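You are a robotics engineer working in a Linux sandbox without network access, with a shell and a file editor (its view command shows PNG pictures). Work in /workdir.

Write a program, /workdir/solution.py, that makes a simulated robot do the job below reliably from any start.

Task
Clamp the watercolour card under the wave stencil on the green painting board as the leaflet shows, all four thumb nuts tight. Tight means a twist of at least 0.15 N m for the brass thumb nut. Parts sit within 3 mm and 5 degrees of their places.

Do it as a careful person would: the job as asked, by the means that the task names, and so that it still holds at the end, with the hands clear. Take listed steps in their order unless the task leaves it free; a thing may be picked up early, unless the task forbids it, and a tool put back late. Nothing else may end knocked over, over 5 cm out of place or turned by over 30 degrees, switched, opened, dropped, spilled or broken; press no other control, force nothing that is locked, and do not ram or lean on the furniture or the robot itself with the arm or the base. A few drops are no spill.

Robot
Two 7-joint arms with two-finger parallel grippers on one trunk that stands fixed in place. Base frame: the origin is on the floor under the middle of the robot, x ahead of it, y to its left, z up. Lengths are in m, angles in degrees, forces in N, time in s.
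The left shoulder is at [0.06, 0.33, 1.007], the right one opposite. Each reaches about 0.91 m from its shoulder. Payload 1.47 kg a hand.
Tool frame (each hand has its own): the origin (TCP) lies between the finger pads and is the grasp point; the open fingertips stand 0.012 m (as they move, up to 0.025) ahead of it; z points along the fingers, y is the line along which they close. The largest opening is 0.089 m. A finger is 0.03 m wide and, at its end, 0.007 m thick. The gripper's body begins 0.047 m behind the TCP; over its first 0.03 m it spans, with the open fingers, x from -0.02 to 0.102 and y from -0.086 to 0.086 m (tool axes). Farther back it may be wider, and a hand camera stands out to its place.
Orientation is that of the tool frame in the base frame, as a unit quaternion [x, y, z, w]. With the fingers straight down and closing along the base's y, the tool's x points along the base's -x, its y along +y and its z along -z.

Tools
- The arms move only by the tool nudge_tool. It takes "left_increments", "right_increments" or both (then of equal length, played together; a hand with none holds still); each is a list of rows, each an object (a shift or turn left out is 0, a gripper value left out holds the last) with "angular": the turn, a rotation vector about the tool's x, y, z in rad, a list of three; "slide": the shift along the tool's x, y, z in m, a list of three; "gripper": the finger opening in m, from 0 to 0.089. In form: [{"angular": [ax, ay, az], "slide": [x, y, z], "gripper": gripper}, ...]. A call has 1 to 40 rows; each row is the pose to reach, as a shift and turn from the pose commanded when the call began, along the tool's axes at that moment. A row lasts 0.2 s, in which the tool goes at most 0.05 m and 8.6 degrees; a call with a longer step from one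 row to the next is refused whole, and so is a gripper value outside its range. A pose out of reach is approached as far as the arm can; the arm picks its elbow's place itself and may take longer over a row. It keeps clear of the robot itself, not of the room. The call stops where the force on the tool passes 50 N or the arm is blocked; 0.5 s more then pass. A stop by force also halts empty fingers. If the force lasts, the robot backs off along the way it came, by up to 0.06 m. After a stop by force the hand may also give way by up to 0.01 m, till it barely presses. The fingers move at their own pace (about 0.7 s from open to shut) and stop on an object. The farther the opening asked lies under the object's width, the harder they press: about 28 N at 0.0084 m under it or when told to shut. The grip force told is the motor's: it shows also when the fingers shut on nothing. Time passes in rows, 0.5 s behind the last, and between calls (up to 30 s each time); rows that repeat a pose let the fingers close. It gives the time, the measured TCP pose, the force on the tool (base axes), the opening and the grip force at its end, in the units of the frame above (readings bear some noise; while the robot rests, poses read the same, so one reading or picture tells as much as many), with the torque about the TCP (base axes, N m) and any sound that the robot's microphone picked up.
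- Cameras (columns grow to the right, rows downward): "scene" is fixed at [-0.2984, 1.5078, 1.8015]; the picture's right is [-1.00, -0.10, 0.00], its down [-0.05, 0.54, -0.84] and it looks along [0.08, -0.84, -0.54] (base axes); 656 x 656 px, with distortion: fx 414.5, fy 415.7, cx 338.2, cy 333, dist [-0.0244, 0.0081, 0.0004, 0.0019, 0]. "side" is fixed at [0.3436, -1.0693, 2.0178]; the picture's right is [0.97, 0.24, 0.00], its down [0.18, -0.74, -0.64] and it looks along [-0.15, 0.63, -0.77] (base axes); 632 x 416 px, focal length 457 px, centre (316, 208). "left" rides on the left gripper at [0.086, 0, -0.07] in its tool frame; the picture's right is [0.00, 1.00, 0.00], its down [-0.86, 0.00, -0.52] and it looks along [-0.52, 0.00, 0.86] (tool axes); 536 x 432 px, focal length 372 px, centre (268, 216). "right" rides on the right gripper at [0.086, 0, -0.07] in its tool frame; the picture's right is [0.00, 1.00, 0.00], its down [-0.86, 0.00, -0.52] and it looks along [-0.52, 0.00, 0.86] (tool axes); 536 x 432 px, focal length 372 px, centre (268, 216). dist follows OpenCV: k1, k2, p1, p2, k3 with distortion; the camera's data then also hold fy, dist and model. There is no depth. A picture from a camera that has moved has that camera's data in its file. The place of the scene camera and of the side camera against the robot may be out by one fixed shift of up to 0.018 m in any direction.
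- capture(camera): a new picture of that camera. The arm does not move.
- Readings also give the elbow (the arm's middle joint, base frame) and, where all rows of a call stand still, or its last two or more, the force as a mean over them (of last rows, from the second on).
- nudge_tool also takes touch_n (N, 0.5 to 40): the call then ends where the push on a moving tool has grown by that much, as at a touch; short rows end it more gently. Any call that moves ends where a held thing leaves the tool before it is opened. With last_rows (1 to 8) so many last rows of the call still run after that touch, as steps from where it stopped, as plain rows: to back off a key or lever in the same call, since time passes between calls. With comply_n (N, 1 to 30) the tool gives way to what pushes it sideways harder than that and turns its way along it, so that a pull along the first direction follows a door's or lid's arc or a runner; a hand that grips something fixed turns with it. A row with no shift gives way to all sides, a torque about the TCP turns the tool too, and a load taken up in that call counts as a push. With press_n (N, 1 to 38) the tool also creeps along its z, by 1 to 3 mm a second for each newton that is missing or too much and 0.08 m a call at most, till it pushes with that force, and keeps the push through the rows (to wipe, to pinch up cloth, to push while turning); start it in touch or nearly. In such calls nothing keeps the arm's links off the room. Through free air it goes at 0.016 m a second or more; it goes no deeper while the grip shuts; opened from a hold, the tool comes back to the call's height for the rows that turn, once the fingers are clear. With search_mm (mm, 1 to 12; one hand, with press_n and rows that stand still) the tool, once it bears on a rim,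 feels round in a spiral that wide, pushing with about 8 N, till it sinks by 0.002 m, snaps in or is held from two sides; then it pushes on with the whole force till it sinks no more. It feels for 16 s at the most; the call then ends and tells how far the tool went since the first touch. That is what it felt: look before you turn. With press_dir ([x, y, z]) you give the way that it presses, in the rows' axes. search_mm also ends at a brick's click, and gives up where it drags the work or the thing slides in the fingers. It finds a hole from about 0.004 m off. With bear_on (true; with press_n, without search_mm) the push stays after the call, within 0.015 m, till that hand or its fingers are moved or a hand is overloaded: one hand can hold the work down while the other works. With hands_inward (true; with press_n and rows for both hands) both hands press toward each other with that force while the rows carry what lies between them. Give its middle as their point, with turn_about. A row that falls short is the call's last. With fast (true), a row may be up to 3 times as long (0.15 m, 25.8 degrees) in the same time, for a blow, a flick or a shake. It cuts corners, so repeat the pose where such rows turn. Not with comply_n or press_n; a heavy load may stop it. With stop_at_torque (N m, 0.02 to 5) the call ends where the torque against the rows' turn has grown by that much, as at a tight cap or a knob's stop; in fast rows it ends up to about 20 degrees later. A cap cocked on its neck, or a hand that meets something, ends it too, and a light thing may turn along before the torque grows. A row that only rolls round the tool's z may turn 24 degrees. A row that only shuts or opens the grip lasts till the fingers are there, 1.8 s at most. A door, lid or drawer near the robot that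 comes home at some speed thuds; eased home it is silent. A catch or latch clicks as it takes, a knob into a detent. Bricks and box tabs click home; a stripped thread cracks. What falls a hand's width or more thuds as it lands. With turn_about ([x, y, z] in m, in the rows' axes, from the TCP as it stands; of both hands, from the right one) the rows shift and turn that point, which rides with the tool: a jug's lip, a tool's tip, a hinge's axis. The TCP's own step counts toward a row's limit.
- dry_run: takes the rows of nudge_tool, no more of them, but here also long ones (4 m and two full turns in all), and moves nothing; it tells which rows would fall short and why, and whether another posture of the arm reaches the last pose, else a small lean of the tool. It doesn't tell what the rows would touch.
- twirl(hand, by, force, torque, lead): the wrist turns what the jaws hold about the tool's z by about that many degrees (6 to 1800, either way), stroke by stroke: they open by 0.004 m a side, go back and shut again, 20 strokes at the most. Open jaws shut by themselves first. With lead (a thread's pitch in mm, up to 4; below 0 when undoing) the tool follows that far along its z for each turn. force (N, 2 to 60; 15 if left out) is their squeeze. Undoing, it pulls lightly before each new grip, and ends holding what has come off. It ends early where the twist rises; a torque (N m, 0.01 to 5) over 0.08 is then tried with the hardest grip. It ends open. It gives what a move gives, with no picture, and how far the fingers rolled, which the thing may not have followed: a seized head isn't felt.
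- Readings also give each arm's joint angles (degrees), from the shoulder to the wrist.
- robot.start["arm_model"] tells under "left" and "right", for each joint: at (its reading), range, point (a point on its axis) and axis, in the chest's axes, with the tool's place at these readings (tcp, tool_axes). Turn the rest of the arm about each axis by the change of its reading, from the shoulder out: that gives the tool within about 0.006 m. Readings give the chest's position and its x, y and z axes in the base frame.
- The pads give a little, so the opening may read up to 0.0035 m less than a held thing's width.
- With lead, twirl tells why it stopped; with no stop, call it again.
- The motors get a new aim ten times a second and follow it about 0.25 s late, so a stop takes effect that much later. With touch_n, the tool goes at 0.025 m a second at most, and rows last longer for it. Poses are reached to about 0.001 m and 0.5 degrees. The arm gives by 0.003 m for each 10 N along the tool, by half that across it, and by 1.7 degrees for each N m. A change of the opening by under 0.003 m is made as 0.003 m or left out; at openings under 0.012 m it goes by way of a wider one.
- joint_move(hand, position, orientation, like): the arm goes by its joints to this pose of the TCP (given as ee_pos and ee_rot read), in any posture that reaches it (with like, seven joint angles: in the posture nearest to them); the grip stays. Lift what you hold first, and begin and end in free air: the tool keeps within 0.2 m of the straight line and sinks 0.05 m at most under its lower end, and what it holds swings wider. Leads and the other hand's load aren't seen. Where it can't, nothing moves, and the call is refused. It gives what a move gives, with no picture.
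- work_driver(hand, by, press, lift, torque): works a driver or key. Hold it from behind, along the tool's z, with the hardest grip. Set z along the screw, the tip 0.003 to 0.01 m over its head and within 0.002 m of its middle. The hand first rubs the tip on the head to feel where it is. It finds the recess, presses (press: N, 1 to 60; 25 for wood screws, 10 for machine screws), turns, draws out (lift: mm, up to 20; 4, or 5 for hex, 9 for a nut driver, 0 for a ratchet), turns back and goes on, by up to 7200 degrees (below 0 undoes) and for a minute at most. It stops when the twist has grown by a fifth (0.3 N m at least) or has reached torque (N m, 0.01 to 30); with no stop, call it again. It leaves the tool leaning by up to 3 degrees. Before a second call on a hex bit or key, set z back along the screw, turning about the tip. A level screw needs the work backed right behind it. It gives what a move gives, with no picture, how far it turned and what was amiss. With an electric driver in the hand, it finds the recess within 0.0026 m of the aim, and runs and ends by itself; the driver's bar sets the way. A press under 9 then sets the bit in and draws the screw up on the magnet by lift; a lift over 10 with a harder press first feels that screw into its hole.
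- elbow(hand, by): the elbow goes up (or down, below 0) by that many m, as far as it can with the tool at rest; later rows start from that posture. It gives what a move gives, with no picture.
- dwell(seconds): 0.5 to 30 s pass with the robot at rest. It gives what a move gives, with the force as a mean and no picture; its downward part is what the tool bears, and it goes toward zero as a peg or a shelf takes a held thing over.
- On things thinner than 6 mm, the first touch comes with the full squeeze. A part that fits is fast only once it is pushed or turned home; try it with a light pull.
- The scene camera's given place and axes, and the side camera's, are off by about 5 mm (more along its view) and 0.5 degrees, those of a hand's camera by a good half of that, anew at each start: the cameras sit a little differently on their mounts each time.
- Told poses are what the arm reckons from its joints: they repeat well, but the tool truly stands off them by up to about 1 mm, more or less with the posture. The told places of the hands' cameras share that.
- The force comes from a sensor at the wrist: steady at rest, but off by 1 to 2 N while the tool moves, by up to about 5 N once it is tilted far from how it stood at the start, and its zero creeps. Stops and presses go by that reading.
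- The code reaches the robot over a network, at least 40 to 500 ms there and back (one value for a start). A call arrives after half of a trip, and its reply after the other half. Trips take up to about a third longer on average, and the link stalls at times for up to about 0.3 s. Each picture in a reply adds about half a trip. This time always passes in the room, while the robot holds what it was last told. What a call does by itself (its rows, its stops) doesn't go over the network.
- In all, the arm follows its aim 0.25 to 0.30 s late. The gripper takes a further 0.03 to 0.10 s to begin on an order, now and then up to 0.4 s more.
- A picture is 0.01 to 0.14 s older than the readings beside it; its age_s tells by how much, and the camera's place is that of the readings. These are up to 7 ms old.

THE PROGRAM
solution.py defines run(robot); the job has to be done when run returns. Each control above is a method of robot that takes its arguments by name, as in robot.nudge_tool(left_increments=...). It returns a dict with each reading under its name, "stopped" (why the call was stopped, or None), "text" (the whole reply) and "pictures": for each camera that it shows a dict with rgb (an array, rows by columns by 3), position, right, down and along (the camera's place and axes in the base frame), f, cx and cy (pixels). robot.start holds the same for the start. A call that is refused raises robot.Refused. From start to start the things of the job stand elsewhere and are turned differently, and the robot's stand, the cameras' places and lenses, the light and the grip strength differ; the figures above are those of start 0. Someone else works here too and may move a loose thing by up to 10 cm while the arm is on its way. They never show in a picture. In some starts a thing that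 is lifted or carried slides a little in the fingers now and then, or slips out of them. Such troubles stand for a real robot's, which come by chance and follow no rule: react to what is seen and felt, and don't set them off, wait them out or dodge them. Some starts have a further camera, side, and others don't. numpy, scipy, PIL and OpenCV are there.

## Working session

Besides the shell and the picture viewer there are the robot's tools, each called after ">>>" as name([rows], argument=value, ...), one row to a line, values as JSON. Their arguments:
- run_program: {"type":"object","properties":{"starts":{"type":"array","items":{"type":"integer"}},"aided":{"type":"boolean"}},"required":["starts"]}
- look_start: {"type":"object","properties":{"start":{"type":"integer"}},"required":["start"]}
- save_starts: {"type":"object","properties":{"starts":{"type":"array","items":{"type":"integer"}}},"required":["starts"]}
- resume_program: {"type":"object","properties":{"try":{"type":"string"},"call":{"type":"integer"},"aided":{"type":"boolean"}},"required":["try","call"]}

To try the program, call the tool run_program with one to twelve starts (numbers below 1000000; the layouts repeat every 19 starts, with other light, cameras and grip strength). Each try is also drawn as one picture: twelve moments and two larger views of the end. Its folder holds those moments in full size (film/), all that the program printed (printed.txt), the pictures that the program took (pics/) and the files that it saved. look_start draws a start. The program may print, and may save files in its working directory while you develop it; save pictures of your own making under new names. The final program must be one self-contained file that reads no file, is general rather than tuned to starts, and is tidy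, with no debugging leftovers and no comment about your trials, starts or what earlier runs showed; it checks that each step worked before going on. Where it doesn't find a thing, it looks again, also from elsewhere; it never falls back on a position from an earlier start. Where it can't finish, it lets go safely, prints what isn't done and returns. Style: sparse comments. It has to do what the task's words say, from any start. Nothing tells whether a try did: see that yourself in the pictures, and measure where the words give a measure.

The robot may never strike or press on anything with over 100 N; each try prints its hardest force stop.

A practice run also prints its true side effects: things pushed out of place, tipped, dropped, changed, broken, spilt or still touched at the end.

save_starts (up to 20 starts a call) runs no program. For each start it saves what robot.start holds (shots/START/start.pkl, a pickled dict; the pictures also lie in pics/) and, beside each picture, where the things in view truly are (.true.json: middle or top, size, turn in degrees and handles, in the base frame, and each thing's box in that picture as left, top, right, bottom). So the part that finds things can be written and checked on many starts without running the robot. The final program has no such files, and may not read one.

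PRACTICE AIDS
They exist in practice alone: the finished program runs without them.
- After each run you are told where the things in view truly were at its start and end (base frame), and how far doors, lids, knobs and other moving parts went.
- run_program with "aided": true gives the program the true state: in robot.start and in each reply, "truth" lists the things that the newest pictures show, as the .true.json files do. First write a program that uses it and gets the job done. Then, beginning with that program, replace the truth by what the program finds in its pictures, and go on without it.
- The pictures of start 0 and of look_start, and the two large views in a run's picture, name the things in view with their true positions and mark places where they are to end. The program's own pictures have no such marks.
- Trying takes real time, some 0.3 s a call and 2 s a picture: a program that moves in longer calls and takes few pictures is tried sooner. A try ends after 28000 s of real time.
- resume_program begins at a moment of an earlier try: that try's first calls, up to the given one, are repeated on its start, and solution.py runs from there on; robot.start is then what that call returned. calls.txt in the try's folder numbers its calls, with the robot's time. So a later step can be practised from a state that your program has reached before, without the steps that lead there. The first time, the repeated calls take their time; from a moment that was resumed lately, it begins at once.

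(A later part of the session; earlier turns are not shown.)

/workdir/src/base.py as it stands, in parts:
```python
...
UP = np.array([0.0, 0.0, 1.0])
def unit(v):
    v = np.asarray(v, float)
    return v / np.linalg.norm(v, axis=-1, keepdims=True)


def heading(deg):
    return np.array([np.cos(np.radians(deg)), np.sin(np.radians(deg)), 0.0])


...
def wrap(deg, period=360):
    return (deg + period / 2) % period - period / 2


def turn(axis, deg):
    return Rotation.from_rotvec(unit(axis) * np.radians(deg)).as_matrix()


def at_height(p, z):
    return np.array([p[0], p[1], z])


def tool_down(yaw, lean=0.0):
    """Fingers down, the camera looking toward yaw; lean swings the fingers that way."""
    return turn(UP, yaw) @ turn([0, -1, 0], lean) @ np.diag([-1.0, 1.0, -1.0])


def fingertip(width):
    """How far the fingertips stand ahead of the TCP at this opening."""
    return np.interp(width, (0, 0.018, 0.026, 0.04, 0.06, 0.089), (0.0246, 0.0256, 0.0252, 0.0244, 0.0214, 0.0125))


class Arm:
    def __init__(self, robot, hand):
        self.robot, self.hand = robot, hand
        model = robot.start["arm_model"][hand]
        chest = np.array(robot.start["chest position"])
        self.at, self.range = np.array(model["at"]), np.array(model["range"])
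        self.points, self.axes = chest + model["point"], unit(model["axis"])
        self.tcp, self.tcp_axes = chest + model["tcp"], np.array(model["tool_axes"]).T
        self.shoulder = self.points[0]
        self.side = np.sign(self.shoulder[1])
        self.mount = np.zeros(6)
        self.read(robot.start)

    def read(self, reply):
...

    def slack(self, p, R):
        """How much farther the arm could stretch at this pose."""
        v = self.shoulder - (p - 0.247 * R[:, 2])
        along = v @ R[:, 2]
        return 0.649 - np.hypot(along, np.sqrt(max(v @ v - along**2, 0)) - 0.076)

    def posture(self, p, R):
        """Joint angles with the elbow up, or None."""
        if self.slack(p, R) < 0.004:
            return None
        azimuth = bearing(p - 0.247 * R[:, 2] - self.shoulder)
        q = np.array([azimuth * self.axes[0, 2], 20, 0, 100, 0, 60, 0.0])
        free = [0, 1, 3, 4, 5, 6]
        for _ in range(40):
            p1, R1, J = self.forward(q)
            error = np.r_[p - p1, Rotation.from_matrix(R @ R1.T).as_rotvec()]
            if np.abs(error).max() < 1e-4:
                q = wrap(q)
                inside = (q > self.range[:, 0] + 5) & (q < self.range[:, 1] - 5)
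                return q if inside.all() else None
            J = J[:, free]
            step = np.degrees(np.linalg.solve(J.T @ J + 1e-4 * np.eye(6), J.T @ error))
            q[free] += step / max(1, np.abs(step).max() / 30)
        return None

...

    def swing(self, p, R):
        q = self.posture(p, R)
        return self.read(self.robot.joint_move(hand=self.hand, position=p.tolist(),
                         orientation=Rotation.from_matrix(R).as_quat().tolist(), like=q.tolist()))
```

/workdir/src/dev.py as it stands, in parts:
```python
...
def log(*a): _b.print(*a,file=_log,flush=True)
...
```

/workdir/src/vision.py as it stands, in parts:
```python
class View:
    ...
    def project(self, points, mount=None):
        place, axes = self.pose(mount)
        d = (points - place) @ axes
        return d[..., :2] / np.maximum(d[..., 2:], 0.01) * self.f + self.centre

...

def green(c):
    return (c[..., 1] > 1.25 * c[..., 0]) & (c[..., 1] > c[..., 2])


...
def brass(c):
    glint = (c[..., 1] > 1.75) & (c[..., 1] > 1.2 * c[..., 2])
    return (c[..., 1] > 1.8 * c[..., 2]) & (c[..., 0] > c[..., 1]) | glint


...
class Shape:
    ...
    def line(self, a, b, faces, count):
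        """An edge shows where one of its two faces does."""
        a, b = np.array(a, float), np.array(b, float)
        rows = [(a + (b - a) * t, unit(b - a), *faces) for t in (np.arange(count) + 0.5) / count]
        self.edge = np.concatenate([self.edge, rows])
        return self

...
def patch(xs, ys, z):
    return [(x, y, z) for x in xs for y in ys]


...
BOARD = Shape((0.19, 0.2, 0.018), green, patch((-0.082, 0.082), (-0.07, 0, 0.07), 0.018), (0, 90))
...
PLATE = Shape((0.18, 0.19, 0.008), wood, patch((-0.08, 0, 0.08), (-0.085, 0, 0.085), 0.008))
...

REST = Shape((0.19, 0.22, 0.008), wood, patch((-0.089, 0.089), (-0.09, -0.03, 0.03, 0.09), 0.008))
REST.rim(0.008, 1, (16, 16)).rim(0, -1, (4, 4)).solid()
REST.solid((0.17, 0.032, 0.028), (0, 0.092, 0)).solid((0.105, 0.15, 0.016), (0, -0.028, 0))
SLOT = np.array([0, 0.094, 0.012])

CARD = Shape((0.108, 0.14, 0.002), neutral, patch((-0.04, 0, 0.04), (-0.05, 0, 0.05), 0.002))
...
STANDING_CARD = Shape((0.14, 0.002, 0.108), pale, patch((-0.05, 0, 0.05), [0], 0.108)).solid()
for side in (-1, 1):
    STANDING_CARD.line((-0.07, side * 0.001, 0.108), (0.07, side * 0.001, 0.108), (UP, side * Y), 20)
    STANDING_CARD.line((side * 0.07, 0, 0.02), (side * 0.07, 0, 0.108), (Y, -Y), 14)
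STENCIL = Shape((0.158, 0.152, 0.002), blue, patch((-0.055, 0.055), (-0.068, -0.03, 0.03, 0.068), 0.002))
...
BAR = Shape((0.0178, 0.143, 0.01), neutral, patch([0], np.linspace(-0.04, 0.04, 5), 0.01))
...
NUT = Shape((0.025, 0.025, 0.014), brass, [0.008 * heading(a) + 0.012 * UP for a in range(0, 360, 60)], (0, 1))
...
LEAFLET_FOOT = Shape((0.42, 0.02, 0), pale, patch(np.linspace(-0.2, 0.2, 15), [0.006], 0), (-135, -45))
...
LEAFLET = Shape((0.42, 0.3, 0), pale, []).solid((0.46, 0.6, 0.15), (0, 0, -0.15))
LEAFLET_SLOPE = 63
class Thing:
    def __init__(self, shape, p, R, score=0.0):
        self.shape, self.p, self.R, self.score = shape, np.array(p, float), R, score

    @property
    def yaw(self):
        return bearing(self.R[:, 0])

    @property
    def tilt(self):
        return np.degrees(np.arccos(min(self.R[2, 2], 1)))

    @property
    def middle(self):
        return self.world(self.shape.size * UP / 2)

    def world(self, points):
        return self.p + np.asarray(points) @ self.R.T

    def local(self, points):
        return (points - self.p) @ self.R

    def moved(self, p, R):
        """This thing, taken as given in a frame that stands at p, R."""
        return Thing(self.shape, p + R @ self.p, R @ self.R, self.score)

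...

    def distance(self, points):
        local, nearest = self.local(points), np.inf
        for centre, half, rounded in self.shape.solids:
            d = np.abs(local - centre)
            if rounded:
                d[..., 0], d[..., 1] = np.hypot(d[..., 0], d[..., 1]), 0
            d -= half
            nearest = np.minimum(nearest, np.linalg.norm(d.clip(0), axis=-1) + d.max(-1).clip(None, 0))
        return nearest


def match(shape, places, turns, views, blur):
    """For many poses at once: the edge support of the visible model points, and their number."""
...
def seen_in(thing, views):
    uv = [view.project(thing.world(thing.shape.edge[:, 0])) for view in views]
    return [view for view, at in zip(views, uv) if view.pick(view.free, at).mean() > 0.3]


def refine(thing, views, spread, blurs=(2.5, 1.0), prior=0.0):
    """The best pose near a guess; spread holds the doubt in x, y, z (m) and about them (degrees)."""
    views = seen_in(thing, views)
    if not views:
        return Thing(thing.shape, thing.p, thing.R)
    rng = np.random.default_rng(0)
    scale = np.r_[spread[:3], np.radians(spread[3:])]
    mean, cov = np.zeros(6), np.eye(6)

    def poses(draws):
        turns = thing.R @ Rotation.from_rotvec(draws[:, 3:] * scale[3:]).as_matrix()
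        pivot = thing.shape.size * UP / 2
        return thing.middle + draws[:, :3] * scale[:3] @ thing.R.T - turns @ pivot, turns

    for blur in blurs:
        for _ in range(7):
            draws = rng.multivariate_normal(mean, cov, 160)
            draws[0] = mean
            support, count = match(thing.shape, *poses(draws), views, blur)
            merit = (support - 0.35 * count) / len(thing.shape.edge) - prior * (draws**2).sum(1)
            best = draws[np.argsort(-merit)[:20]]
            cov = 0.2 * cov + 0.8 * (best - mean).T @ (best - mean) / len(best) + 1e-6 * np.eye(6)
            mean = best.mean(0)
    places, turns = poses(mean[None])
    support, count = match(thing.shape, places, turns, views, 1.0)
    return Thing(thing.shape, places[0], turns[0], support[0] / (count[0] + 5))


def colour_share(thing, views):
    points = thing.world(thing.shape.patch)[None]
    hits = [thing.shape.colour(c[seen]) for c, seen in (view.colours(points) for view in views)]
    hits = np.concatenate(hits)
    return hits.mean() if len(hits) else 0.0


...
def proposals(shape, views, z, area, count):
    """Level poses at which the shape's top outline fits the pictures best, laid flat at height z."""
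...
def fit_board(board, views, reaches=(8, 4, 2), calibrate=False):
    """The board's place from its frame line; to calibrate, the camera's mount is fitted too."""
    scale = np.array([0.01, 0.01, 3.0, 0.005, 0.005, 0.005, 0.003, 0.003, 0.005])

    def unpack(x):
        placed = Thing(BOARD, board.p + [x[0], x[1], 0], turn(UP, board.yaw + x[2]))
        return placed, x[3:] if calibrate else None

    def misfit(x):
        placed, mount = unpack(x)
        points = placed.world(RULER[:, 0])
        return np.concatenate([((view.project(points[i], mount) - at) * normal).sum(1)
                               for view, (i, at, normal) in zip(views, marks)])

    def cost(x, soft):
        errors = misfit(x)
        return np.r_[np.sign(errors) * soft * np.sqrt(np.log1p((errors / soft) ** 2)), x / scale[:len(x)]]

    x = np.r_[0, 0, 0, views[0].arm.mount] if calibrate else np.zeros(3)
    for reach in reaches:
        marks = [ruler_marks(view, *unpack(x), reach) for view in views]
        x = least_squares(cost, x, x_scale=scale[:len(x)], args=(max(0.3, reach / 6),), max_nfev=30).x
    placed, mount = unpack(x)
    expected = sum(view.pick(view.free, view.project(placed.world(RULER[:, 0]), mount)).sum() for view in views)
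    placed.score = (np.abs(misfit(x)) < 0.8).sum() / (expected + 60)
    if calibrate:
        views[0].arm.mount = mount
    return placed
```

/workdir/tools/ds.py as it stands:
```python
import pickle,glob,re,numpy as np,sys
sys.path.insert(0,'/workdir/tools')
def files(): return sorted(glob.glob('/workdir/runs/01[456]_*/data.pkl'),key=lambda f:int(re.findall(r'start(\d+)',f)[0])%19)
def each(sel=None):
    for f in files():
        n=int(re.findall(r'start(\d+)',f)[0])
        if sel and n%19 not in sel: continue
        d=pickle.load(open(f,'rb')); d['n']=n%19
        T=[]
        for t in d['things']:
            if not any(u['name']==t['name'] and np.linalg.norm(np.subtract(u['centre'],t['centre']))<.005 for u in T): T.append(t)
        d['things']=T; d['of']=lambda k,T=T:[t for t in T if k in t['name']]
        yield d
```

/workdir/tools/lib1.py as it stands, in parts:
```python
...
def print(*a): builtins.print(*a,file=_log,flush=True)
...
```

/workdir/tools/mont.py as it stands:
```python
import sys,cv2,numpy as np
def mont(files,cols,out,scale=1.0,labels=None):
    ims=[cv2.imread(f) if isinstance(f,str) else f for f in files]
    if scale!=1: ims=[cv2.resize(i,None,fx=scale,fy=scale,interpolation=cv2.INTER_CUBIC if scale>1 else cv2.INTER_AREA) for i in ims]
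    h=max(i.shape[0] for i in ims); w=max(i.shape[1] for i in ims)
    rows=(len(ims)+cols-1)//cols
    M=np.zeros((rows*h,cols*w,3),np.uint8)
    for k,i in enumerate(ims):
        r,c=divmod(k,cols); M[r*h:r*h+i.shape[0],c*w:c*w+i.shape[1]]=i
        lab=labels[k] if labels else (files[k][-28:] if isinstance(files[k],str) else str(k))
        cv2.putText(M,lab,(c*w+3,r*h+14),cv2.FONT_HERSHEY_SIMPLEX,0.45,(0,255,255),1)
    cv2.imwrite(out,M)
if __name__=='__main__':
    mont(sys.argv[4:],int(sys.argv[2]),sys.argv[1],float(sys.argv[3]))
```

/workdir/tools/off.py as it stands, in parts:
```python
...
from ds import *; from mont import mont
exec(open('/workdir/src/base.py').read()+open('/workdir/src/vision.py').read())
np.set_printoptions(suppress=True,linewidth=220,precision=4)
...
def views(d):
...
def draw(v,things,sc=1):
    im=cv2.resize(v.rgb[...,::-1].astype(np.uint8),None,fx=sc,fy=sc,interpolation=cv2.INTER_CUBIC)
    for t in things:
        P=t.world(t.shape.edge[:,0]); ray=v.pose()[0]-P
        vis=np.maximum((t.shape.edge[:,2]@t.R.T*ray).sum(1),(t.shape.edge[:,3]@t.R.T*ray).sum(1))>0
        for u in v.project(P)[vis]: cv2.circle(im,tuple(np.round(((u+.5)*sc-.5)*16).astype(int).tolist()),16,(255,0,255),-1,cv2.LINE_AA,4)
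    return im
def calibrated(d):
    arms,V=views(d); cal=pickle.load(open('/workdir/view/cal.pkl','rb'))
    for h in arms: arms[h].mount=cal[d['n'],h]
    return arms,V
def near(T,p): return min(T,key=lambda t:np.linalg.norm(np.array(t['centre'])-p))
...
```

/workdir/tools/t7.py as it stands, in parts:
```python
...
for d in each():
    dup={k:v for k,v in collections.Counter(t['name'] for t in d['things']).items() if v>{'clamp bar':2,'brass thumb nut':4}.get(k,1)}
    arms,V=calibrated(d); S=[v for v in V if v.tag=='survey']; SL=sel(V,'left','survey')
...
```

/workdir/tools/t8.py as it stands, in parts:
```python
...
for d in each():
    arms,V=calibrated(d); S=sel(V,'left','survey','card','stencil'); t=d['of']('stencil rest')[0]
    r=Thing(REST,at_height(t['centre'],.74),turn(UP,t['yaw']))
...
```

View /workdir/view/a.png

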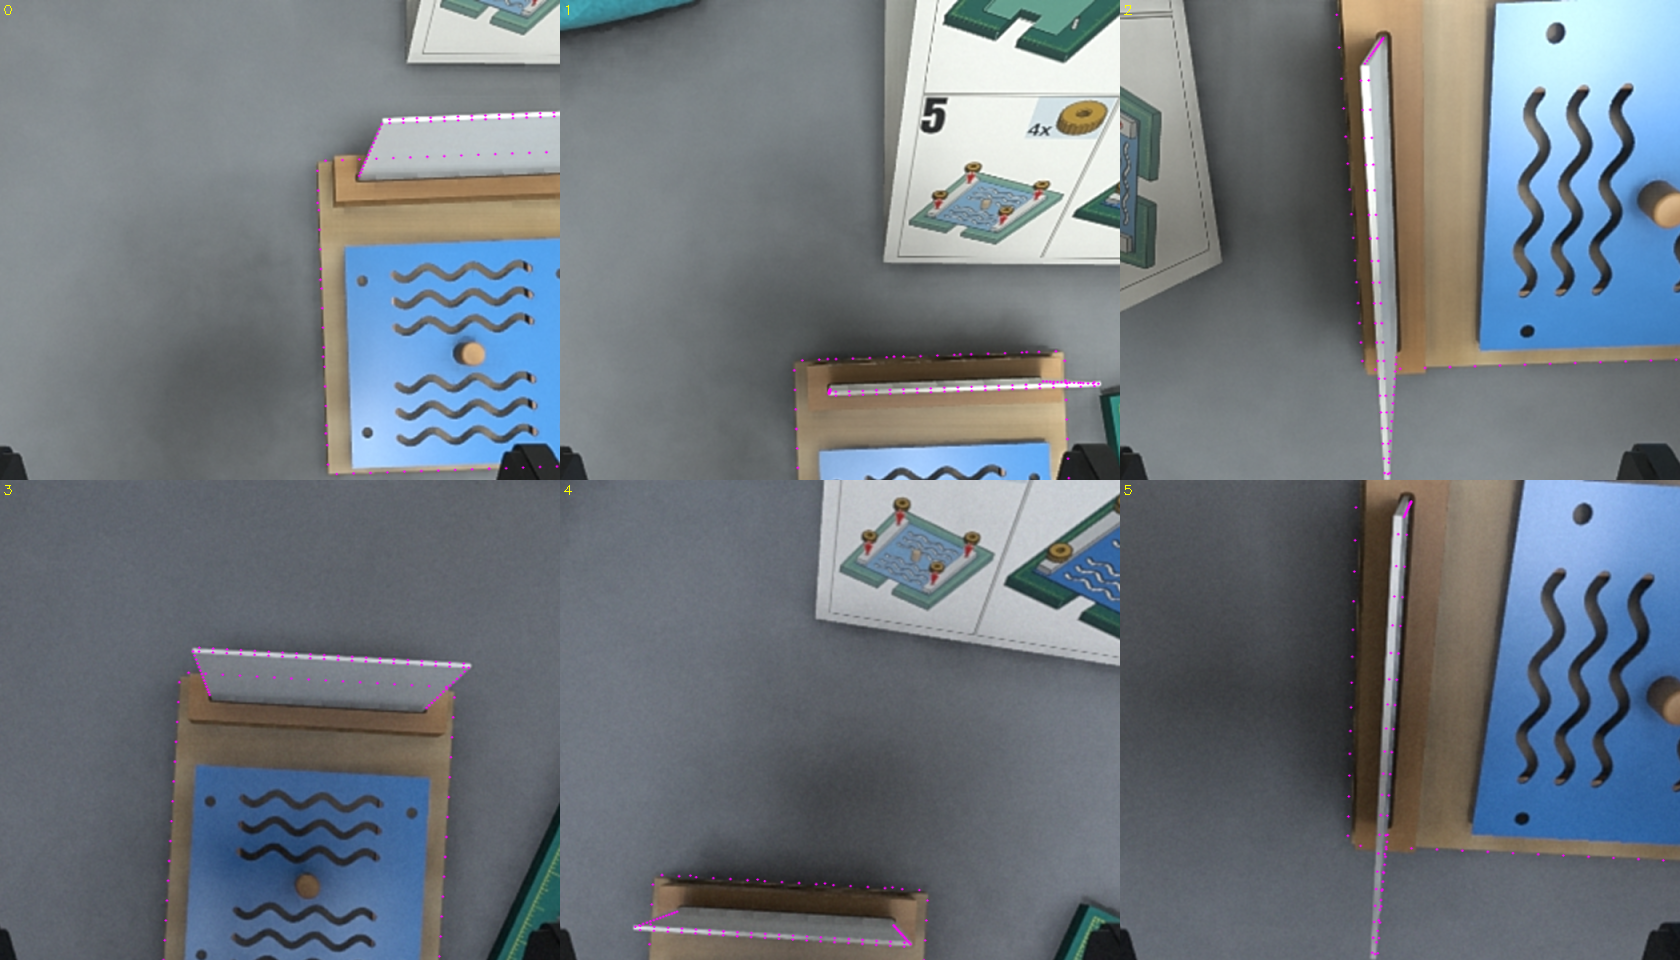

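```bash
cd /workdir && python3 - <<'EOF'
s=open('src/base.py').read()
s=s.replace('''def tool_down(yaw''','''def angle(R):
    return np.degrees(np.arccos(np.clip((np.trace(R, axis1=-2, axis2=-1) - 1) / 2, -1, 1)))


def swivel(a, b, share=1.0):
    """The shortest turn from direction a to direction b, or a share of it."""
    axis = np.cross(a, b) + [1e-9, 0, 0]
    return turn(axis, share * np.degrees(np.arctan2(np.linalg.norm(axis), a @ b)))


def tool_down(yaw''')
s=s.replace('''class Arm:
''','''def hand_points(closed, opened, pad=0.0):
    """Points on the hand, in the tool frame; the fingers sweep between two openings."""
    points = []
    for back, thick in ((0, 0.007), (0.006, 0.008), (0.014, 0.011), (0.025, 0.015), (0.045, 0.025)):
        points += [(x * (0.015 + pad), side * y, fingertip(closed) - back) for x in np.linspace(-1, 1, 7)
                   for y in (closed / 2, opened / 2, opened / 2 + thick + pad) for side in (-1, 1)]
    span = 0.064 + 0.27 * opened
    points += [(x, y * span, z) for x, z in ((-0.022, -0.045), (0.022, -0.045), (-0.04, -0.08), (0.04, -0.08))
               for y in np.linspace(-1, 1, 7)]
    points += [(x, y, z) for x, z in ((0.07, -0.042), (0.108, -0.042), (0.12, -0.08)) for y in (-0.05, 0, 0.05)]
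    points += [0.055 * heading(a) - back * UP for a in range(0, 360, 45) for back in (0.12, 0.18, 0.25)]
    return np.array(points)


class Arm:
''')
s=s.replace('''        self.mount = np.zeros(6)
''','''        self.mount, self.grey, self.held = np.zeros(6), None, None
''')
a=s.index('    def slack('); b=s.index('    def posture(')
s=s[:a]+'''    def slack(self, p, R):
        """How much farther the arm could stretch at these poses."""
        v = self.shoulder - (p - 0.247 * R[..., 2])
        along = (v * R[..., 2]).sum(-1)
        return 0.649 - np.hypot(along, np.sqrt(((v * v).sum(-1) - along**2).clip(0)) - 0.076)

    def drawn_in(self, p, R):
        """The point, moved toward the shoulder as far as the reach requires."""
        for _ in range(60):
            if self.slack(p, R) < 0.008:
                p = p + 0.005 * unit(at_height(self.shoulder - p, 0))
        return p

'''+s[b:]
a=s.index('    def swing(')
s=s[:a]+'''    def swing(self, p, R, q):
        orientation = Rotation.from_matrix(R).as_quat().tolist()
        return self.read(self.robot.joint_move(hand=self.hand, position=p.tolist(), orientation=orientation,
                                               like=q.tolist()))
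'''
open('src/base.py','w').write(s)

s=open('src/vision.py').read()
s=s.replace("SLOT = np.array([0, 0.094, 0.012])","SLOT = np.array([0, 0.092, 0.012])")
s=s.replace('''        self.shape, self.p, self.R, self.score = shape, np.array(p, float), R, score
''','''        self.shape, self.p, self.R, self.score = shape, np.array(p, float), R, score
        self.views = []
''')
s=s.replace('''    def local(self, points):''','''    @property
    def outline(self):
        return self.world(self.shape.edge[:, 0])

    def local(self, points):''')
s=s.replace('''    def distance(self, points):''','''    def turned(self, R):
        """This thing, turned about its middle."""
        return Thing(self.shape, self.middle + R @ (self.p - self.middle), R @ self.R, self.score)

    def distance(self, points):''')
s=s.replace("uv = [view.project(thing.world(thing.shape.edge[:, 0])) for view in views]","uv = [view.project(thing.outline) for view in views]")
s=s.replace('''def refine(thing''','''def rating(thing, views):
    support, count = match(thing.shape, thing.p[None], thing.R[None], views, 1.0)
    return support[0] / (count[0] + 5)


def refine(thing''')
s=s.replace('''    support, count = match(thing.shape, places, turns, views, 1.0)
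    return Thing(thing.shape, places[0], turns[0], support[0] / (count[0] + 5))
''','''    fitted = Thing(thing.shape, places[0], turns[0])
    fitted.score = rating(fitted, views)
    return fitted
''')
s=s.replace('''def green(c):''','''def table_grey(views):
    pixels = np.concatenate([view.rgb[::4, ::4][view.free[::4, ::4] > 0] for view in views]) + 1
    grey = np.median(pixels, 0)
    for _ in range(3):
        c = pixels / grey
        grey = np.median(pixels[(c.max(1) < 1.15 * c.min(1)) & (np.abs(np.log(c.mean(1))) < 0.35)], 0)
    return grey


def green(c):''')
open('src/vision.py','w').write(s)
EOF
cat > src/scene.py <<'EOF'


TABLE = 0.74
WORK_AREA = ((0.33, -0.65), (1.0, 0.6))
LEAST_SCORE = {NUT: 0.33, BAR: 0.36, STENCIL: 0.4, CARD: 0.4}


def best(things):
    return max(things, key=lambda thing: thing.score, default=None)


def around(point, reach):
    return point[:2] - reach, point[:2] + reach


class Scene:
    """What stands where; fitted parts are kept in the board's frame."""

    def __init__(self):
        self.board = None
        self.fixtures, self.loose, self.fitted = {}, [], []

    def on_board(self, part):
        return part.moved(self.board.p, self.board.R)

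    def things(self):
        board = [self.board, *map(self.on_board, self.fitted)] if self.board else []
        return [*self.fixtures.values(), *self.loose, *board]

    def clearance(self, points, skip=None):
        """The least distance to anything, for each set of points."""
        gap = points[..., 2] - TABLE
        for thing in self.things():
            if thing is not skip:
                gap = np.minimum(gap, thing.distance(points))
        return gap.min(-1)

    def support(self, points):
        """The height of the flat top under each point."""
        height = np.full(len(points), TABLE)
        for base in self.things():
            if base.shape in (PLATE, REST, BOARD, STENCIL):
                for centre, half, rounded in base.shape.solids:
                    over = (np.abs(base.local(points) - centre)[:, :2] < half[:2]).all(1) & (not rounded)
                    height[over] = height[over].clip(base.p[2] + centre[2] + half[2])
        return height

    def lies_level(self, thing):
        """Whether the thing's middle is borne by the highest top under it."""
        core = thing.middle + 0.002 * np.array([X, -X, Y, -Y])
        return self.support(core).min() >= self.support(thing.outline).max() - 0.001

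    def settle(self, guess, views):
        """The way of lying that fits the pictures best."""
        shape = guess.shape
        level = Thing(shape, at_height(guess.p, self.support(guess.p[None])[0]), guess.R)
        if shape is STENCIL:
            return refine(refine(level, views, (0.003, 0.003, 0.003, 0, 0, 2)), views,
                          (0.001, 0.001, 0.002, 1, 1, 0.5), (1.5, 1.0))
        level = refine(level, views, (0.003, 0.003, 0, 0, 0, 2 * (shape is not NUT)))
        ways, blurs = [level], (1.5, 1.0)
        if not self.lies_level(level):
            raised = Thing(shape, at_height(level.p, TABLE + 0.005), level.R)
            if shape is NUT:
                ways = [refine(raised, views, (0.002, 0.002, 0.002, 10, 10, 0), blurs, 0.005)]
            else:
                ways = [refine(raised.turned(turn(level.R[:, 1], roll)), views, (0.002, 0.002, 0.003, 3, 8, 1.5))
                        for roll in (-30, 0, 30)]
        if shape is NUT and best(ways).score < 0.6:
            raised = Thing(NUT, at_height(level.p, level.p[2] + 0.003), level.R)
            others = [refine(raised.turned(turn(heading(a), 45)), views, (0.002, 0.002, 0.002, 12, 12, 0), blurs)
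                      for a in range(0, 360, 60)]
            others.append(refine(level.turned(turn(X, 180)), views, (0.002, 0.002, 0, 0, 0, 0), blurs))
            ways += [way for way in others if way.tilt > 30 and way.score > best(ways).score + 0.02]
        return best(ways)

    def find(self, shape, views, area, count, heights=(0.004,)):
        """Up to count things of this shape that are not yet fitted, the clearest first."""
        leaflet, found = self.fixtures.get(LEAFLET), []
        for guess in [g for h in heights for g in proposals(shape, views, TABLE + h, area, count + 3)]:
            if not leaflet or leaflet.distance(guess.p) > 0:
                thing = self.settle(guess, views)
                if thing.score > LEAST_SCORE[shape] and colour_share(thing, views) > 0.4:
                    found.append(thing)
        kept = [self.on_board(part) for part in self.fitted if part.shape is shape]
        taken = len(kept)
        for thing in sorted(found, key=lambda thing: -thing.score):
            if all(other.distance(thing.middle) > 0.006 for other in kept):
                thing.views = seen_in(thing, views)
                kept.append(thing)
        return kept[taken:taken + count]

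    def find_board(self, views, calibrate=False):
        guesses = [refine(g, views, (0.003, 0.003, 0, 0, 0, 2)) for g in proposals(BOARD, views, TABLE, WORK_AREA, 2)]
        if not guesses:
            return False
        guess, options = best(guesses), []
        for yaw in (guess.yaw, guess.yaw + 90):
            if self.board:
                yaw = self.board.yaw + wrap(yaw - self.board.yaw, 180)
            options.append(fit_board(Thing(BOARD, guess.p, turn(UP, yaw)), views, (10, 5, 3, 2), calibrate))
        board = best(options)
        if board.score > 0.4:
            self.board = board
        return board.score > 0.4

    def find_fixtures(self, views):
        for foot in proposals(LEAFLET_FOOT, views, TABLE, ((self.board.p[0], -0.6), (1.1, 0.6)), 1):
            if foot.score > 0.2:
                self.fixtures[LEAFLET] = Thing(LEAFLET, foot.p, foot.R @ turn(X, LEAFLET_SLOPE))
        spread = (0.002, 0.002, 0, 0, 0, 1.5)
        rests = []
        for guess in proposals(REST, views, TABLE, WORK_AREA, 3):
            guess = refine(guess, views, spread, (1.5,))
            for rest in (guess, guess.turned(turn(UP, 180))):
                card = Thing(STANDING_CARD, rest.world(SLOT), rest.R)
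                card = refine(card, views, (0.003, 0.003, 0, 2, 0, 1), prior=0.003)
                card.score *= colour_share(card, views)
                rests.append((card.score * rest.score, rest, card))
        self.fixtures.pop(STANDING_CARD, None)
        if rests:
            _, rest, card = max(rests, key=lambda entry: entry[0])
            if card.score > 0.28 and not self.fitted:
                self.fixtures.update({REST: rest, STANDING_CARD: card})
        plates = [refine(g, views, spread, (1.5,)) for g in proposals(PLATE, views, TABLE, WORK_AREA, 4)]
        plate = best(p for p in plates if REST not in self.fixtures or self.fixtures[REST].distance(p.p) > 0.05)
        if plate and plate.score > 0.45:
            self.fixtures[PLATE] = plate
EOF
python3 - <<'EOF'
s=open('/workdir/src/vision.py').read()
s=s.replace('''    if calibrate:
        views[0].arm.mount = mount
    return placed''','''    placed.mount = mount
    return placed''')
open('/workdir/src/vision.py','w').write(s)
s=open('/workdir/tools/off.py').read()
s=s.replace("+open('/workdir/src/vision.py').read())","+open('/workdir/src/vision.py').read()+open('/workdir/src/scene.py').read())")
open('/workdir/tools/off.py','w').write(s)
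EOF
cd tools && cat > t9.py <<'EOF'
from off import *
cv2.setNumThreads(1)
for d in each([k for k in range(19) if k%2==int(sys.argv[1])]):
    arms,V=calibrated(d); S=[v for v in V if v.tag=='survey']; t0=time.time()
    sc=Scene(); sc.find_board(S); sc.find_fixtures(S)
    c=d['of']('card')[0]; k=sc.fixtures.get(STANDING_CARD)
    o=f"{d['n']:2d} b{sc.board.score:.2f} fx{len(sc.fixtures)} card {k.score:.2f} e{np.linalg.norm(k.middle-c['centre'])*1e3:.1f}"
    for sh,name,n,tag in((STENCIL,'wave',1,'stencil'),(BAR,'clamp bar',2,'bar'),(NUT,'brass',4,'nut')):
        F=sc.find(sh,S,WORK_AREA,n+1); T=d['of'](name); o+=f'\n    {tag}:'; H=[v for v in V if v.tag==tag]
        for f in F:
            t=near(T,f.middle); e=np.linalg.norm((f.middle-t['centre'])[:2 if sh is STENCIL else 3])*1e3
            o+=f" {f.score:.2f}"+(f" e{e:.1f} t{f.tilt:.0f}/{t['tilt']}" if e<15 else ' FALSE')
            if e<15 and sh is not STENCIL:
                hv=H[T.index(t)]; g=sc.find(sh,f.views+[hv],around(f.middle,.03 if sh is NUT else .1),1)
                if g: g=g[0]; o+=f" >{rating(g,[hv]):.2f} e{np.linalg.norm(g.middle-t['centre'])*1e3:.1f} t{g.tilt:.0f}"
                else: o+=' >none'
            o+=' |'
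    print(o,f'{time.time()-t0:.0f}s',flush=True)
EOF
export OMP_NUM_THREADS=1 OPENBLAS_NUM_THREADS=1; python3 t9.py 0 > /tmp/a0 2>&1 & python3 t9.py 1 > /tmp/a1 2>&1; wait; cat /tmp/a0 /tmp/a1
```

```text
 0 b0.81 fx4 card 0.47 e1.4
    stencil: 0.81 e1.7 t0/0 |
    bar: 0.74 e1.0 t0/0 >0.70 e0.9 t0 | 0.71 e1.4 t0/0 >0.69 e98.9 t0 |
    nut: 0.63 e0.9 t0/0 >0.39 e0.9 t0 | 0.61 e0.6 t0/0 >0.44 e0.7 t0 | 0.47 e1.3 t38/42 >0.48 e1.3 t38 | 0.46 FALSE | 0.39 e1.7 t43/46 >0.35 e1.3 t42 | 27s
 2 b0.81 fx4 card 0.53 e1.0
    stencil: 0.77 e0.9 t0/0 |
    bar: 0.68 e0.7 t0/0 >0.78 e0.5 t0 | 0.68 e0.7 t0/0 >0.79 e0.5 t0 |
    nut: 0.72 e0.7 t0/0 >0.54 e0.7 t0 | 0.66 e0.8 t0/0 >0.51 e1.0 t0 | 0.65 e0.5 t0/0 >0.51 e0.3 t0 | 0.62 e3.3 t5/15 >0.59 e0.8 t15 | 0.48 FALSE | 22s
Traceback (most recent call last):
  File "/workdir/tools/t9.py", line 7, in <module>
    o=f"{d['n']:2d} b{sc.board.score:.2f} fx{len(sc.fixtures)} card {k.score:.2f} e{np.linalg.norm(k.middle-c['centre'])*1e3:.1f}"
                                                                     ^^^^^^^
AttributeError: 'NoneType' object has no attribute 'score'
 1 b0.72 fx4 card 0.32 e1.9
    stencil: 0.72 e1.4 t0/0 |
    bar: 0.73 e0.3 t0/0 >0.67 e0.4 t0 | 0.67 e0.2 t0/0 >0.70 e75.1 t0 |
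    nut: 0.72 e0.7 t0/0 >0.56 e0.6 t0 | 0.70 e0.5 t0/0 >0.51 e0.2 t0 | 0.68 e0.4 t0/0 >0.45 e0.5 t0 | 0.41 e6.8 t42/46 >0.52 e0.7 t44 | 0.38 FALSE | 20s
Traceback (most recent call last):
  File "/workdir/tools/t9.py", line 7, in <module>
    o=f"{d['n']:2d} b{sc.board.score:.2f} fx{len(sc.fixtures)} card {k.score:.2f} e{np.linalg.norm(k.middle-c['centre'])*1e3:.1f}"
                                                                     ^^^^^^^
AttributeError: 'NoneType' object has no attribute 'score'
```

```bash
cd /workdir/tools && cat > t10.py <<'EOF'
from off import *
cv2.setNumThreads(1)
ims=[]
for d in each([k for k in range(19) if k%2==int(sys.argv[1])]):
    arms,V=calibrated(d); S=[v for v in V if v.tag=='survey']; t0=time.time()
    sc=Scene(); sc.find_board(S); sc.find_fixtures(S)
    c=d['of']('card')[0]; t=d['of']('stencil rest')[0]; rest=Thing(REST,at_height(t['centre'],.74),turn(UP,t['yaw']))
    k=refine(Thing(STANDING_CARD,rest.world(SLOT),rest.R),S,(0.003,0.003,0,2,0,1),prior=.003)
    o=f"{d['n']:2d} fx{len(sc.fixtures)} card {k.score:.2f} c{colour_share(k,S):.2f} e{np.linalg.norm(k.middle-c['centre'])*1e3:.1f} t{k.tilt:.0f}"
    F=sc.find(NUT,S,WORK_AREA,7); T=d['of']('brass')
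    for f in F:
        t=near(T,f.middle); e=np.linalg.norm((f.middle-t['centre']))*1e3
        if e<15 and t['tilt']<20 and f.score>.55: o+=' .'; continue
        o+=f" |{f.score:.2f} c{colour_share(f,S):.1f} v{len(f.views)} t{f.tilt:.0f}"+(f"/{t['tilt']} e{e:.1f}" if e<15 else ' F')
        v=f.views[0]; u=(v.project(f.middle)*3).astype(int); im=cv2.copyMakeBorder(draw(v,[f],3),90,90,90,90,0)[max(u[1],0):u[1]+180,max(u[0],0):u[0]+180].copy()
        cv2.putText(im,f"{d['n']} {f.score:.2f} {'F' if e>15 else ''}",(2,175),0,.5,(255,255,0),1); ims.append(im)
    print(o,flush=True)
mont(ims,10,f'/workdir/view/b{sys.argv[1]}.png',labels=['']*len(ims))
EOF
export OMP_NUM_THREADS=1 OPENBLAS_NUM_THREADS=1; python3 t10.py 0 > /tmp/a0 2>&1 & python3 t10.py 1 > /tmp/a1 2>&1; wait; cat /tmp/a0 /tmp/a1; python3 mont.py ../view/a.png 1 1 ../view/b0.png ../view/b1.png
```

```text
 0 fx4 card 0.53 c0.89 e1.7 t2 . . |0.47 c1.0 v5 t38/42 e1.3 |0.46 c1.0 v2 t63 F |0.39 c0.7 v2 t43/46 e1.7
 2 fx4 card 0.44 c0.20 e1.1 t4 . . . . |0.48 c1.0 v2 t57 F
 4 fx2 card 0.43 c0.33 e4.1 t7 . . . . |0.41 c0.9 v2 t69 F |0.40 c1.0 v1 t42 F
 6 fx2 card 0.39 c0.22 e0.6 t4 . . . . |0.46 c0.8 v2 t62 F
 8 fx2 card 0.41 c0.12 e0.7 t3 . . . |0.48 c0.8 v2 t62 F
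10 fx4 card 0.55 c1.00 e2.0 t2 . . . . |0.45 c0.8 v2 t62 F
12 fx2 card 0.38 c0.22 e0.9 t4 . . . . |0.44 c0.8 v2 t62 F
14 fx2 card 0.43 c0.00 e0.9 t5 . . . |0.45 c0.8 v2 t63 F |0.44 c0.9 v5 t44/46 e1.3
16 fx2 card 0.43 c0.11 e2.7 t3 . . . . |0.45 c0.8 v2 t64 F
18 fx2 card 0.40 c0.55 e1.9 t4 . . . |0.49 c1.0 v2 t56 F |0.42 c0.9 v3 t3/43 e3.7
 1 fx4 card 0.43 c0.75 e1.8 t4 . . . |0.41 c0.5 v2 t42/46 e6.8 |0.38 c1.0 v2 t72 F
 3 fx2 card 0.47 c0.33 e3.0 t5 . . . . |0.43 c0.8 v2 t68 F
 5 fx4 card 0.49 c0.67 e1.1 t5 . . . . |0.38 c1.0 v2 t77 F
 7 fx4 card 0.53 c1.00 e2.9 t4 . . . |0.45 c0.8 v1 t50 F |0.40 c0.8 v4 t8/50 e4.1
 9 fx4 card 0.44 c1.00 e1.0 t2 . . . |0.42 c0.8 v2 t63 F |0.40 c1.0 v2 t44/50 e1.8
11 fx2 card 0.46 c0.20 e2.3 t5 . . . . |0.37 c1.0 v1 t79 F |0.35 c0.8 v3 t54 F |0.34 c1.0 v1 t73 F
13 fx2 card 0.46 c0.50 e1.9 t4 . . . . |0.48 c1.0 v2 t57 F
15 fx2 card 0.39 c0.22 e0.9 t5 . . . |0.43 c0.8 v2 t62 F |0.42 c1.0 v5 t14/54 e4.6
17 fx4 card 0.46 c0.43 e1.2 t4 . . . . |0.42 c0.8 v2 t68 F
```

View /workdir/view/a.png

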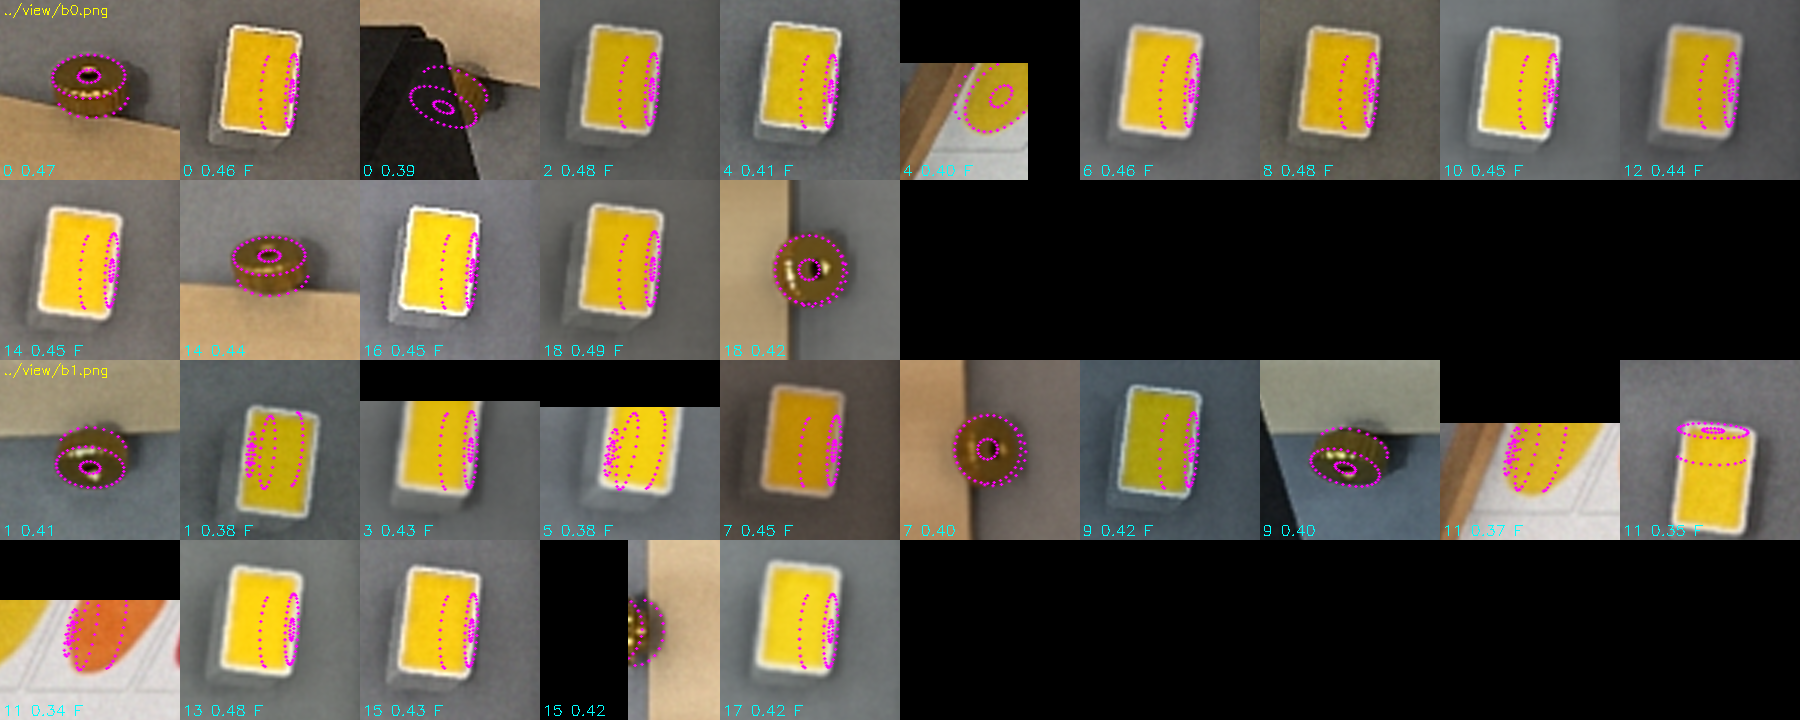

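```bash
cd /workdir && python3 - <<'EOF'
s=open('src/vision.py').read()
s=s.replace("patch((-0.089, 0.089), (-0.09, -0.03, 0.03, 0.09), 0.008))","patch((-0.089, 0.089), (-0.09, -0.03, 0.03, 0.09), 0.008))")
s=s.replace("STANDING_CARD.line((-0.07, side * 0.001, 0.108), (0.07, side * 0.001, 0.108), (UP, side * Y), 20)","STANDING_CARD.line((-0.07, side * 0.0012, 0.108), (0.07, side * 0.0012, 0.108), (UP, side * Y), 20)")
s=s.replace('''def colour_share(thing, views):
    points = thing.world(thing.shape.patch)[None]
''','''def colour_share(thing, views, points=None):
    points = (thing.world(thing.shape.patch) if points is None else points)[None]
''')
open('src/vision.py','w').write(s)
s=open('src/scene.py').read()
a=s.index("        if shape is NUT and best(ways).score < 0.6:"); b=s.index("        return best(ways)")
s=s[:a]+'''        if shape is NUT:
            others = [refine(level.turned(turn(X, 180)), views, (0.002, 0.002, 0, 0, 0, 0), blurs)]
            face = at_height(level.p, self.support(level.outline).min() + 0.016)
            for R in (turn(heading(a), 45) for a in range(0, 360, 45) if best(ways).score < 0.6):
                tipped = Thing(NUT, face - 0.014 * R[:, 2], R)
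                others.append(refine(tipped, views, (0.002, 0.002, 0.0015, 9, 9, 0), blurs, 0.004))
            ways += [way for way in others if way.tilt > 30]
'''+s[b:]
s=s.replace('''                if thing.score > LEAST_SCORE[shape] and colour_share(thing, views) > 0.4:
                    found.append(thing)''','''                beside = thing.middle + 0.02 * np.array([heading(a) for a in range(0, 360, 30)])
                alone = shape is not NUT or colour_share(thing, views, beside) < 0.2
                if thing.score > LEAST_SCORE[shape] and colour_share(thing, views) > 0.4 and alone:
                    found.append(thing)''')
s=s.replace('''                card.score *= colour_share(card, views)
                rests.append((card.score * rest.score, rest, card))''','''                bare = colour_share(rest, views, rest.world(patch((-0.07, 0, 0.07), (0.06, 0.068), 0.008)))
                rests.append((card.score * rest.score * bare, rest, card))''')
s=s.replace("card = refine(card, views, (0.003, 0.003, 0, 2, 0, 1), prior=0.003)","card = refine(card, views, (0.003, 0.002, 0, 2, 0, 0.7), prior=0.01)")
open('src/scene.py','w').write(s)
EOF
cd tools && python3 - <<'EOF'
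s=open('t10.py').read()
s=s.replace("    k=refine(Thing(STANDING_CARD,rest.world(SLOT),rest.R),S,(0.003,0.003,0,2,0,1),prior=.003)\n","    k=sc.fixtures[STANDING_CARD]\n")
s=s.replace("e{np.linalg.norm(k.middle-c['centre'])*1e3:.1f} t{k.tilt:.0f}\"","e{((k.middle-c['centre'])*1e3).round(1)[:2]} t{k.tilt:.0f}\"")
s=s.replace("    print(o,flush=True)","""    for t in T:
        if not any(np.linalg.norm(f.middle-t['centre'])<.015 for f in F):
            P=proposals(NUT,S,.744,WORK_AREA,10); g=min(P,key=lambda p:np.linalg.norm(p.middle-t['centre'])); h=sc.settle(g,S)
            o+=f" MISS {g.score:.2f} {np.linalg.norm(g.middle-t['centre']):.3f} {h.score:.2f} {colour_share(h,S):.2f} {colour_share(h,S,h.middle + 0.02 * np.array([heading(a) for a in range(0, 360, 30)])):.2f}"
    print(o,flush=True)""")
open('t10.py','w').write(s)
EOF
export OMP_NUM_THREADS=1 OPENBLAS_NUM_THREADS=1; python3 t10.py 0 > /tmp/a0 2>&1 & python3 t10.py 1 > /tmp/a1 2>&1; wait; cat /tmp/a0 /tmp/a1
```

```text
 0 fx4 card 0.54 c0.89 e[ 1.4 -0.9] t2 . . |0.47 c1.0 v5 t38/42 e1.5 |0.38 c0.7 v1 t45/46 e1.6
 2 fx4 card 0.42 c0.20 e[0.9 0.8] t4 . . . .
 4 fx4 card 0.63 c1.00 e[-1.8  2.7] t2 . . . . |0.38 c1.0 v1 t48 F
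 6 fx4 card 0.43 c1.00 e[-0.8  0.5] t3 . . . .
 8 fx4 card 0.41 c0.12 e[0.1 0.8] t3 . . . |0.34 c1.0 v2 t52 F MISS 0.07 0.009 0.66 0.33 0.00
10 fx4 card 0.57 c1.00 e[ 2.1 -0.6] t2 . . . .
12 fx4 card 0.40 c0.11 e[-0.7  0.2] t4 . . . .
14 fx4 card 0.42 c0.00 e[ 1.3 -0.1] t4 . . . |0.44 c0.9 v5 t43/46 e1.2
16 fx4 card 0.42 c0.11 e[2.  1.8] t3 . . . .
18 fx4 card 0.39 c0.45 e[-0.3 -1.7] t3 . . . |0.44 c1.0 v3 t38/43 e1.2
 1 fx4 card 0.42 c0.58 e[-1.4  0.7] t5 . . . |0.39 c0.9 v2 t15/46 e1.7 |0.36 c1.0 v2 t69 F
 3 fx4 card 0.45 c0.17 e[-1.4 -2. ] t5 . . . .
 5 fx4 card 0.47 c0.50 e[ 1.2 -0.4] t5 . . . . |0.37 c1.0 v2 t74 F
 7 fx4 card 0.51 c1.00 e[-1.  -1.6] t4 . . . |0.40 c0.8 v4 t8/50 e4.1 |0.38 c1.0 v1 t76 F
 9 fx4 card 0.49 c1.00 e[0.9 1.1] t1 . . . |0.40 c1.0 v2 t44/50 e1.9
11 fx4 card 0.49 c0.60 e[-0.9 -1.4] t3 . . . . |0.34 c1.0 v1 t72 F
13 fx4 card 0.53 c1.00 e[0.8 2. ] t2 . . . .
15 fx4 card 0.38 c0.11 e[ 0.3 -0.8] t5 . . . |0.42 c1.0 v5 t14/54 e4.6
17 fx4 card 0.44 c0.43 e[ 1.6 -0.1] t4 . . . .
```

```bash
cd /workdir && python3 - <<'EOF'
s=open('src/vision.py').read()
s=s.replace('''    glint = (c[..., 1] > 1.75) & (c[..., 1] > 1.2 * c[..., 2])
    return (c[..., 1] > 1.8 * c[..., 2]) & (c[..., 0] > c[..., 1]) | glint
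''','''    return (c[..., 1] > 1.8 * c[..., 2]) & (c[..., 0] > c[..., 1]) | (c[..., 1] > 1.75)
''')
open('src/vision.py','w').write(s)
s=open('src/scene.py').read()
s=s.replace("ways += [way for way in others if way.tilt > 30]","ways += [way for way in others if 30 < way.tilt < 62 or way.tilt > 170]")
s=s.replace("colour_share(thing, views, beside) < 0.2","colour_share(thing, views, beside) < 0.25")
s=s.replace("colour_share(thing, views) > 0.4 and alone","colour_share(thing, views) > 0.3 and alone")
open('src/scene.py','w').write(s)
EOF
cd tools && cat > t9.py <<'EOF'
from off import *
cv2.setNumThreads(1)
for d in each([k for k in range(19) if k%2==int(sys.argv[1])]):
    arms,V=calibrated(d); S=[v for v in V if v.tag=='survey']; t0=time.time()
    sc=Scene(); sc.find_board(S); sc.find_fixtures(S)
    o=f"{d['n']:2d}"
    for sh,name,n,tag in((STENCIL,'wave',1,'stencil'),(BAR,'clamp bar',2,'bar'),(NUT,'brass',4,'nut')):
        F=sc.find(sh,S,WORK_AREA,n+1); T=d['of'](name); o+=f' {tag}:'; H=[v for v in V if v.tag==tag]
        for f in F:
            t=near(T,f.middle); e=np.linalg.norm((f.middle-t['centre'])[:2 if sh is STENCIL else 3])*1e3
            q=f" {f.score:.2f}"+(f" e{e:.1f} t{f.tilt:.0f}/{t['tilt']}" if e<15 else ' FALSE'); ok=e<2 and f.tilt<1 and t['tilt']<1
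            if e<15 and sh is not STENCIL:
                hv=H[T.index(t)]; g=sc.find(sh,f.views+[hv],around(f.middle,.03 if sh is NUT else .1),2)
                if g: 
                    g=min(g,key=lambda g:np.linalg.norm(g.p-f.p)); e=np.linalg.norm(g.middle-t['centre'])*1e3; q+=f" >{rating(g,[hv]):.2f} e{e:.1f} t{g.tilt:.0f}"; ok=ok and e<2 and g.tilt<1 and rating(g,[hv])>.4
                else: q+=' >none'; ok=False
            o+='.' if ok else q+' |'
    print(o,f'{time.time()-t0:.0f}s',flush=True)
EOF
export OMP_NUM_THREADS=1 OPENBLAS_NUM_THREADS=1; python3 t9.py 0 > /tmp/a0 2>&1 & python3 t9.py 1 > /tmp/a1 2>&1; wait; cat /tmp/a0 /tmp/a1
```

```text
 0 stencil:. bar:.. nut: 0.63 e0.9 t0/0 >0.38 e0.9 t0 |. 0.47 e1.5 t38/42 >0.48 e1.3 t39 | 0.38 e1.6 t45/46 >0.38 e1.2 t44 | 27s
 2 stencil:. bar:.. nut:... 0.62 e3.3 t5/15 >0.59 e0.8 t15 | 21s
 4 stencil: 0.81 e2.7 t0/0 | bar:.. nut:. 0.67 e0.8 t2/0 >0.46 e1.1 t3 |.. 30s
 6 stencil:. bar:. 0.37 e4.3 t0/29 >none | nut:... 0.60 e0.5 t0/0 >0.39 e0.5 t0 | 32s
 8 stencil:. bar:.. nut:. 0.68 e0.5 t16/14 >0.48 e0.7 t16 |. 0.67 e0.3 t0/0 >0.25 e0.3 t0 | 0.35 FALSE | 32s
10 stencil: 0.83 e2.2 t0/0 | bar:.. nut:.... 34s
12 stencil:. bar: 0.63 e1.0 t10/14 >0.75 e1.0 t10 | 0.63 e0.6 t4/5 >0.75 e0.3 t4 | nut:.... 0.35 FALSE | 44s
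14 stencil:. bar:.. nut:.. 0.63 e0.9 t0/0 >0.36 e0.5 t0 | 0.44 e1.2 t43/46 >0.49 e1.4 t43 | 41s
16 stencil:. bar:.. nut:.... 0.35 FALSE | 37s
18 stencil: 0.76 e2.2 t0/0 | bar:.. 0.36 FALSE | nut: 0.74 e0.5 t0/0 >0.39 e0.5 t0 | 0.67 e1.2 t0/0 >0.40 e0.5 t0 | 0.65 e1.3 t0/0 >0.38 e1.3 t0 | 0.44 e1.2 t38/43 >0.38 e1.4 t40 | 0.37 FALSE | 33s
 1 stencil:. bar:.. nut:... 0.39 e1.7 t15/46 >0.50 e2.0 t44 | 0.37 FALSE | 23s
 3 stencil: 0.78 e2.3 t1/0 | bar:.. nut:... 0.56 e1.5 t17/15 >0.54 e1.4 t16 | 24s
 5 stencil:. bar:. 0.61 e0.9 t10/10 >0.74 e0.8 t9 | nut:.... 0.34 FALSE | 35s
 7 stencil:. bar:.. nut:.. 0.55 e1.9 t13/14 >0.49 e2.2 t13 | 0.40 e4.1 t8/50 >0.31 e1.8 t43 | 0.34 FALSE | 37s
 9 stencil:. bar:.. nut:... 0.40 e1.9 t44/50 >0.50 e1.2 t47 | 36s
11 stencil:. bar:.. nut: 0.68 e1.4 t0/0 >0.31 e1.1 t0 |... 0.35 FALSE | 34s
13 stencil:. bar: 0.65 e0.8 t3/0 >0.72 e0.7 t4 | 0.59 e0.7 t5/5 >0.73 e0.2 t6 | nut:.... 39s
15 stencil:. bar:. 0.63 e1.3 t6/9 >0.69 e0.9 t7 | nut:... 0.42 e4.6 t14/54 >0.45 e1.6 t52 | 39s
17 stencil:. bar:. 0.45 e1.1 t27/37 >0.46 e2.0 t37 | nut: 0.69 e0.3 t0/0 >0.49 e4.6 t35 | 0.69 e0.3 t0/0 >0.27 e0.5 t0 |.. 0.35 FALSE | 36s
```

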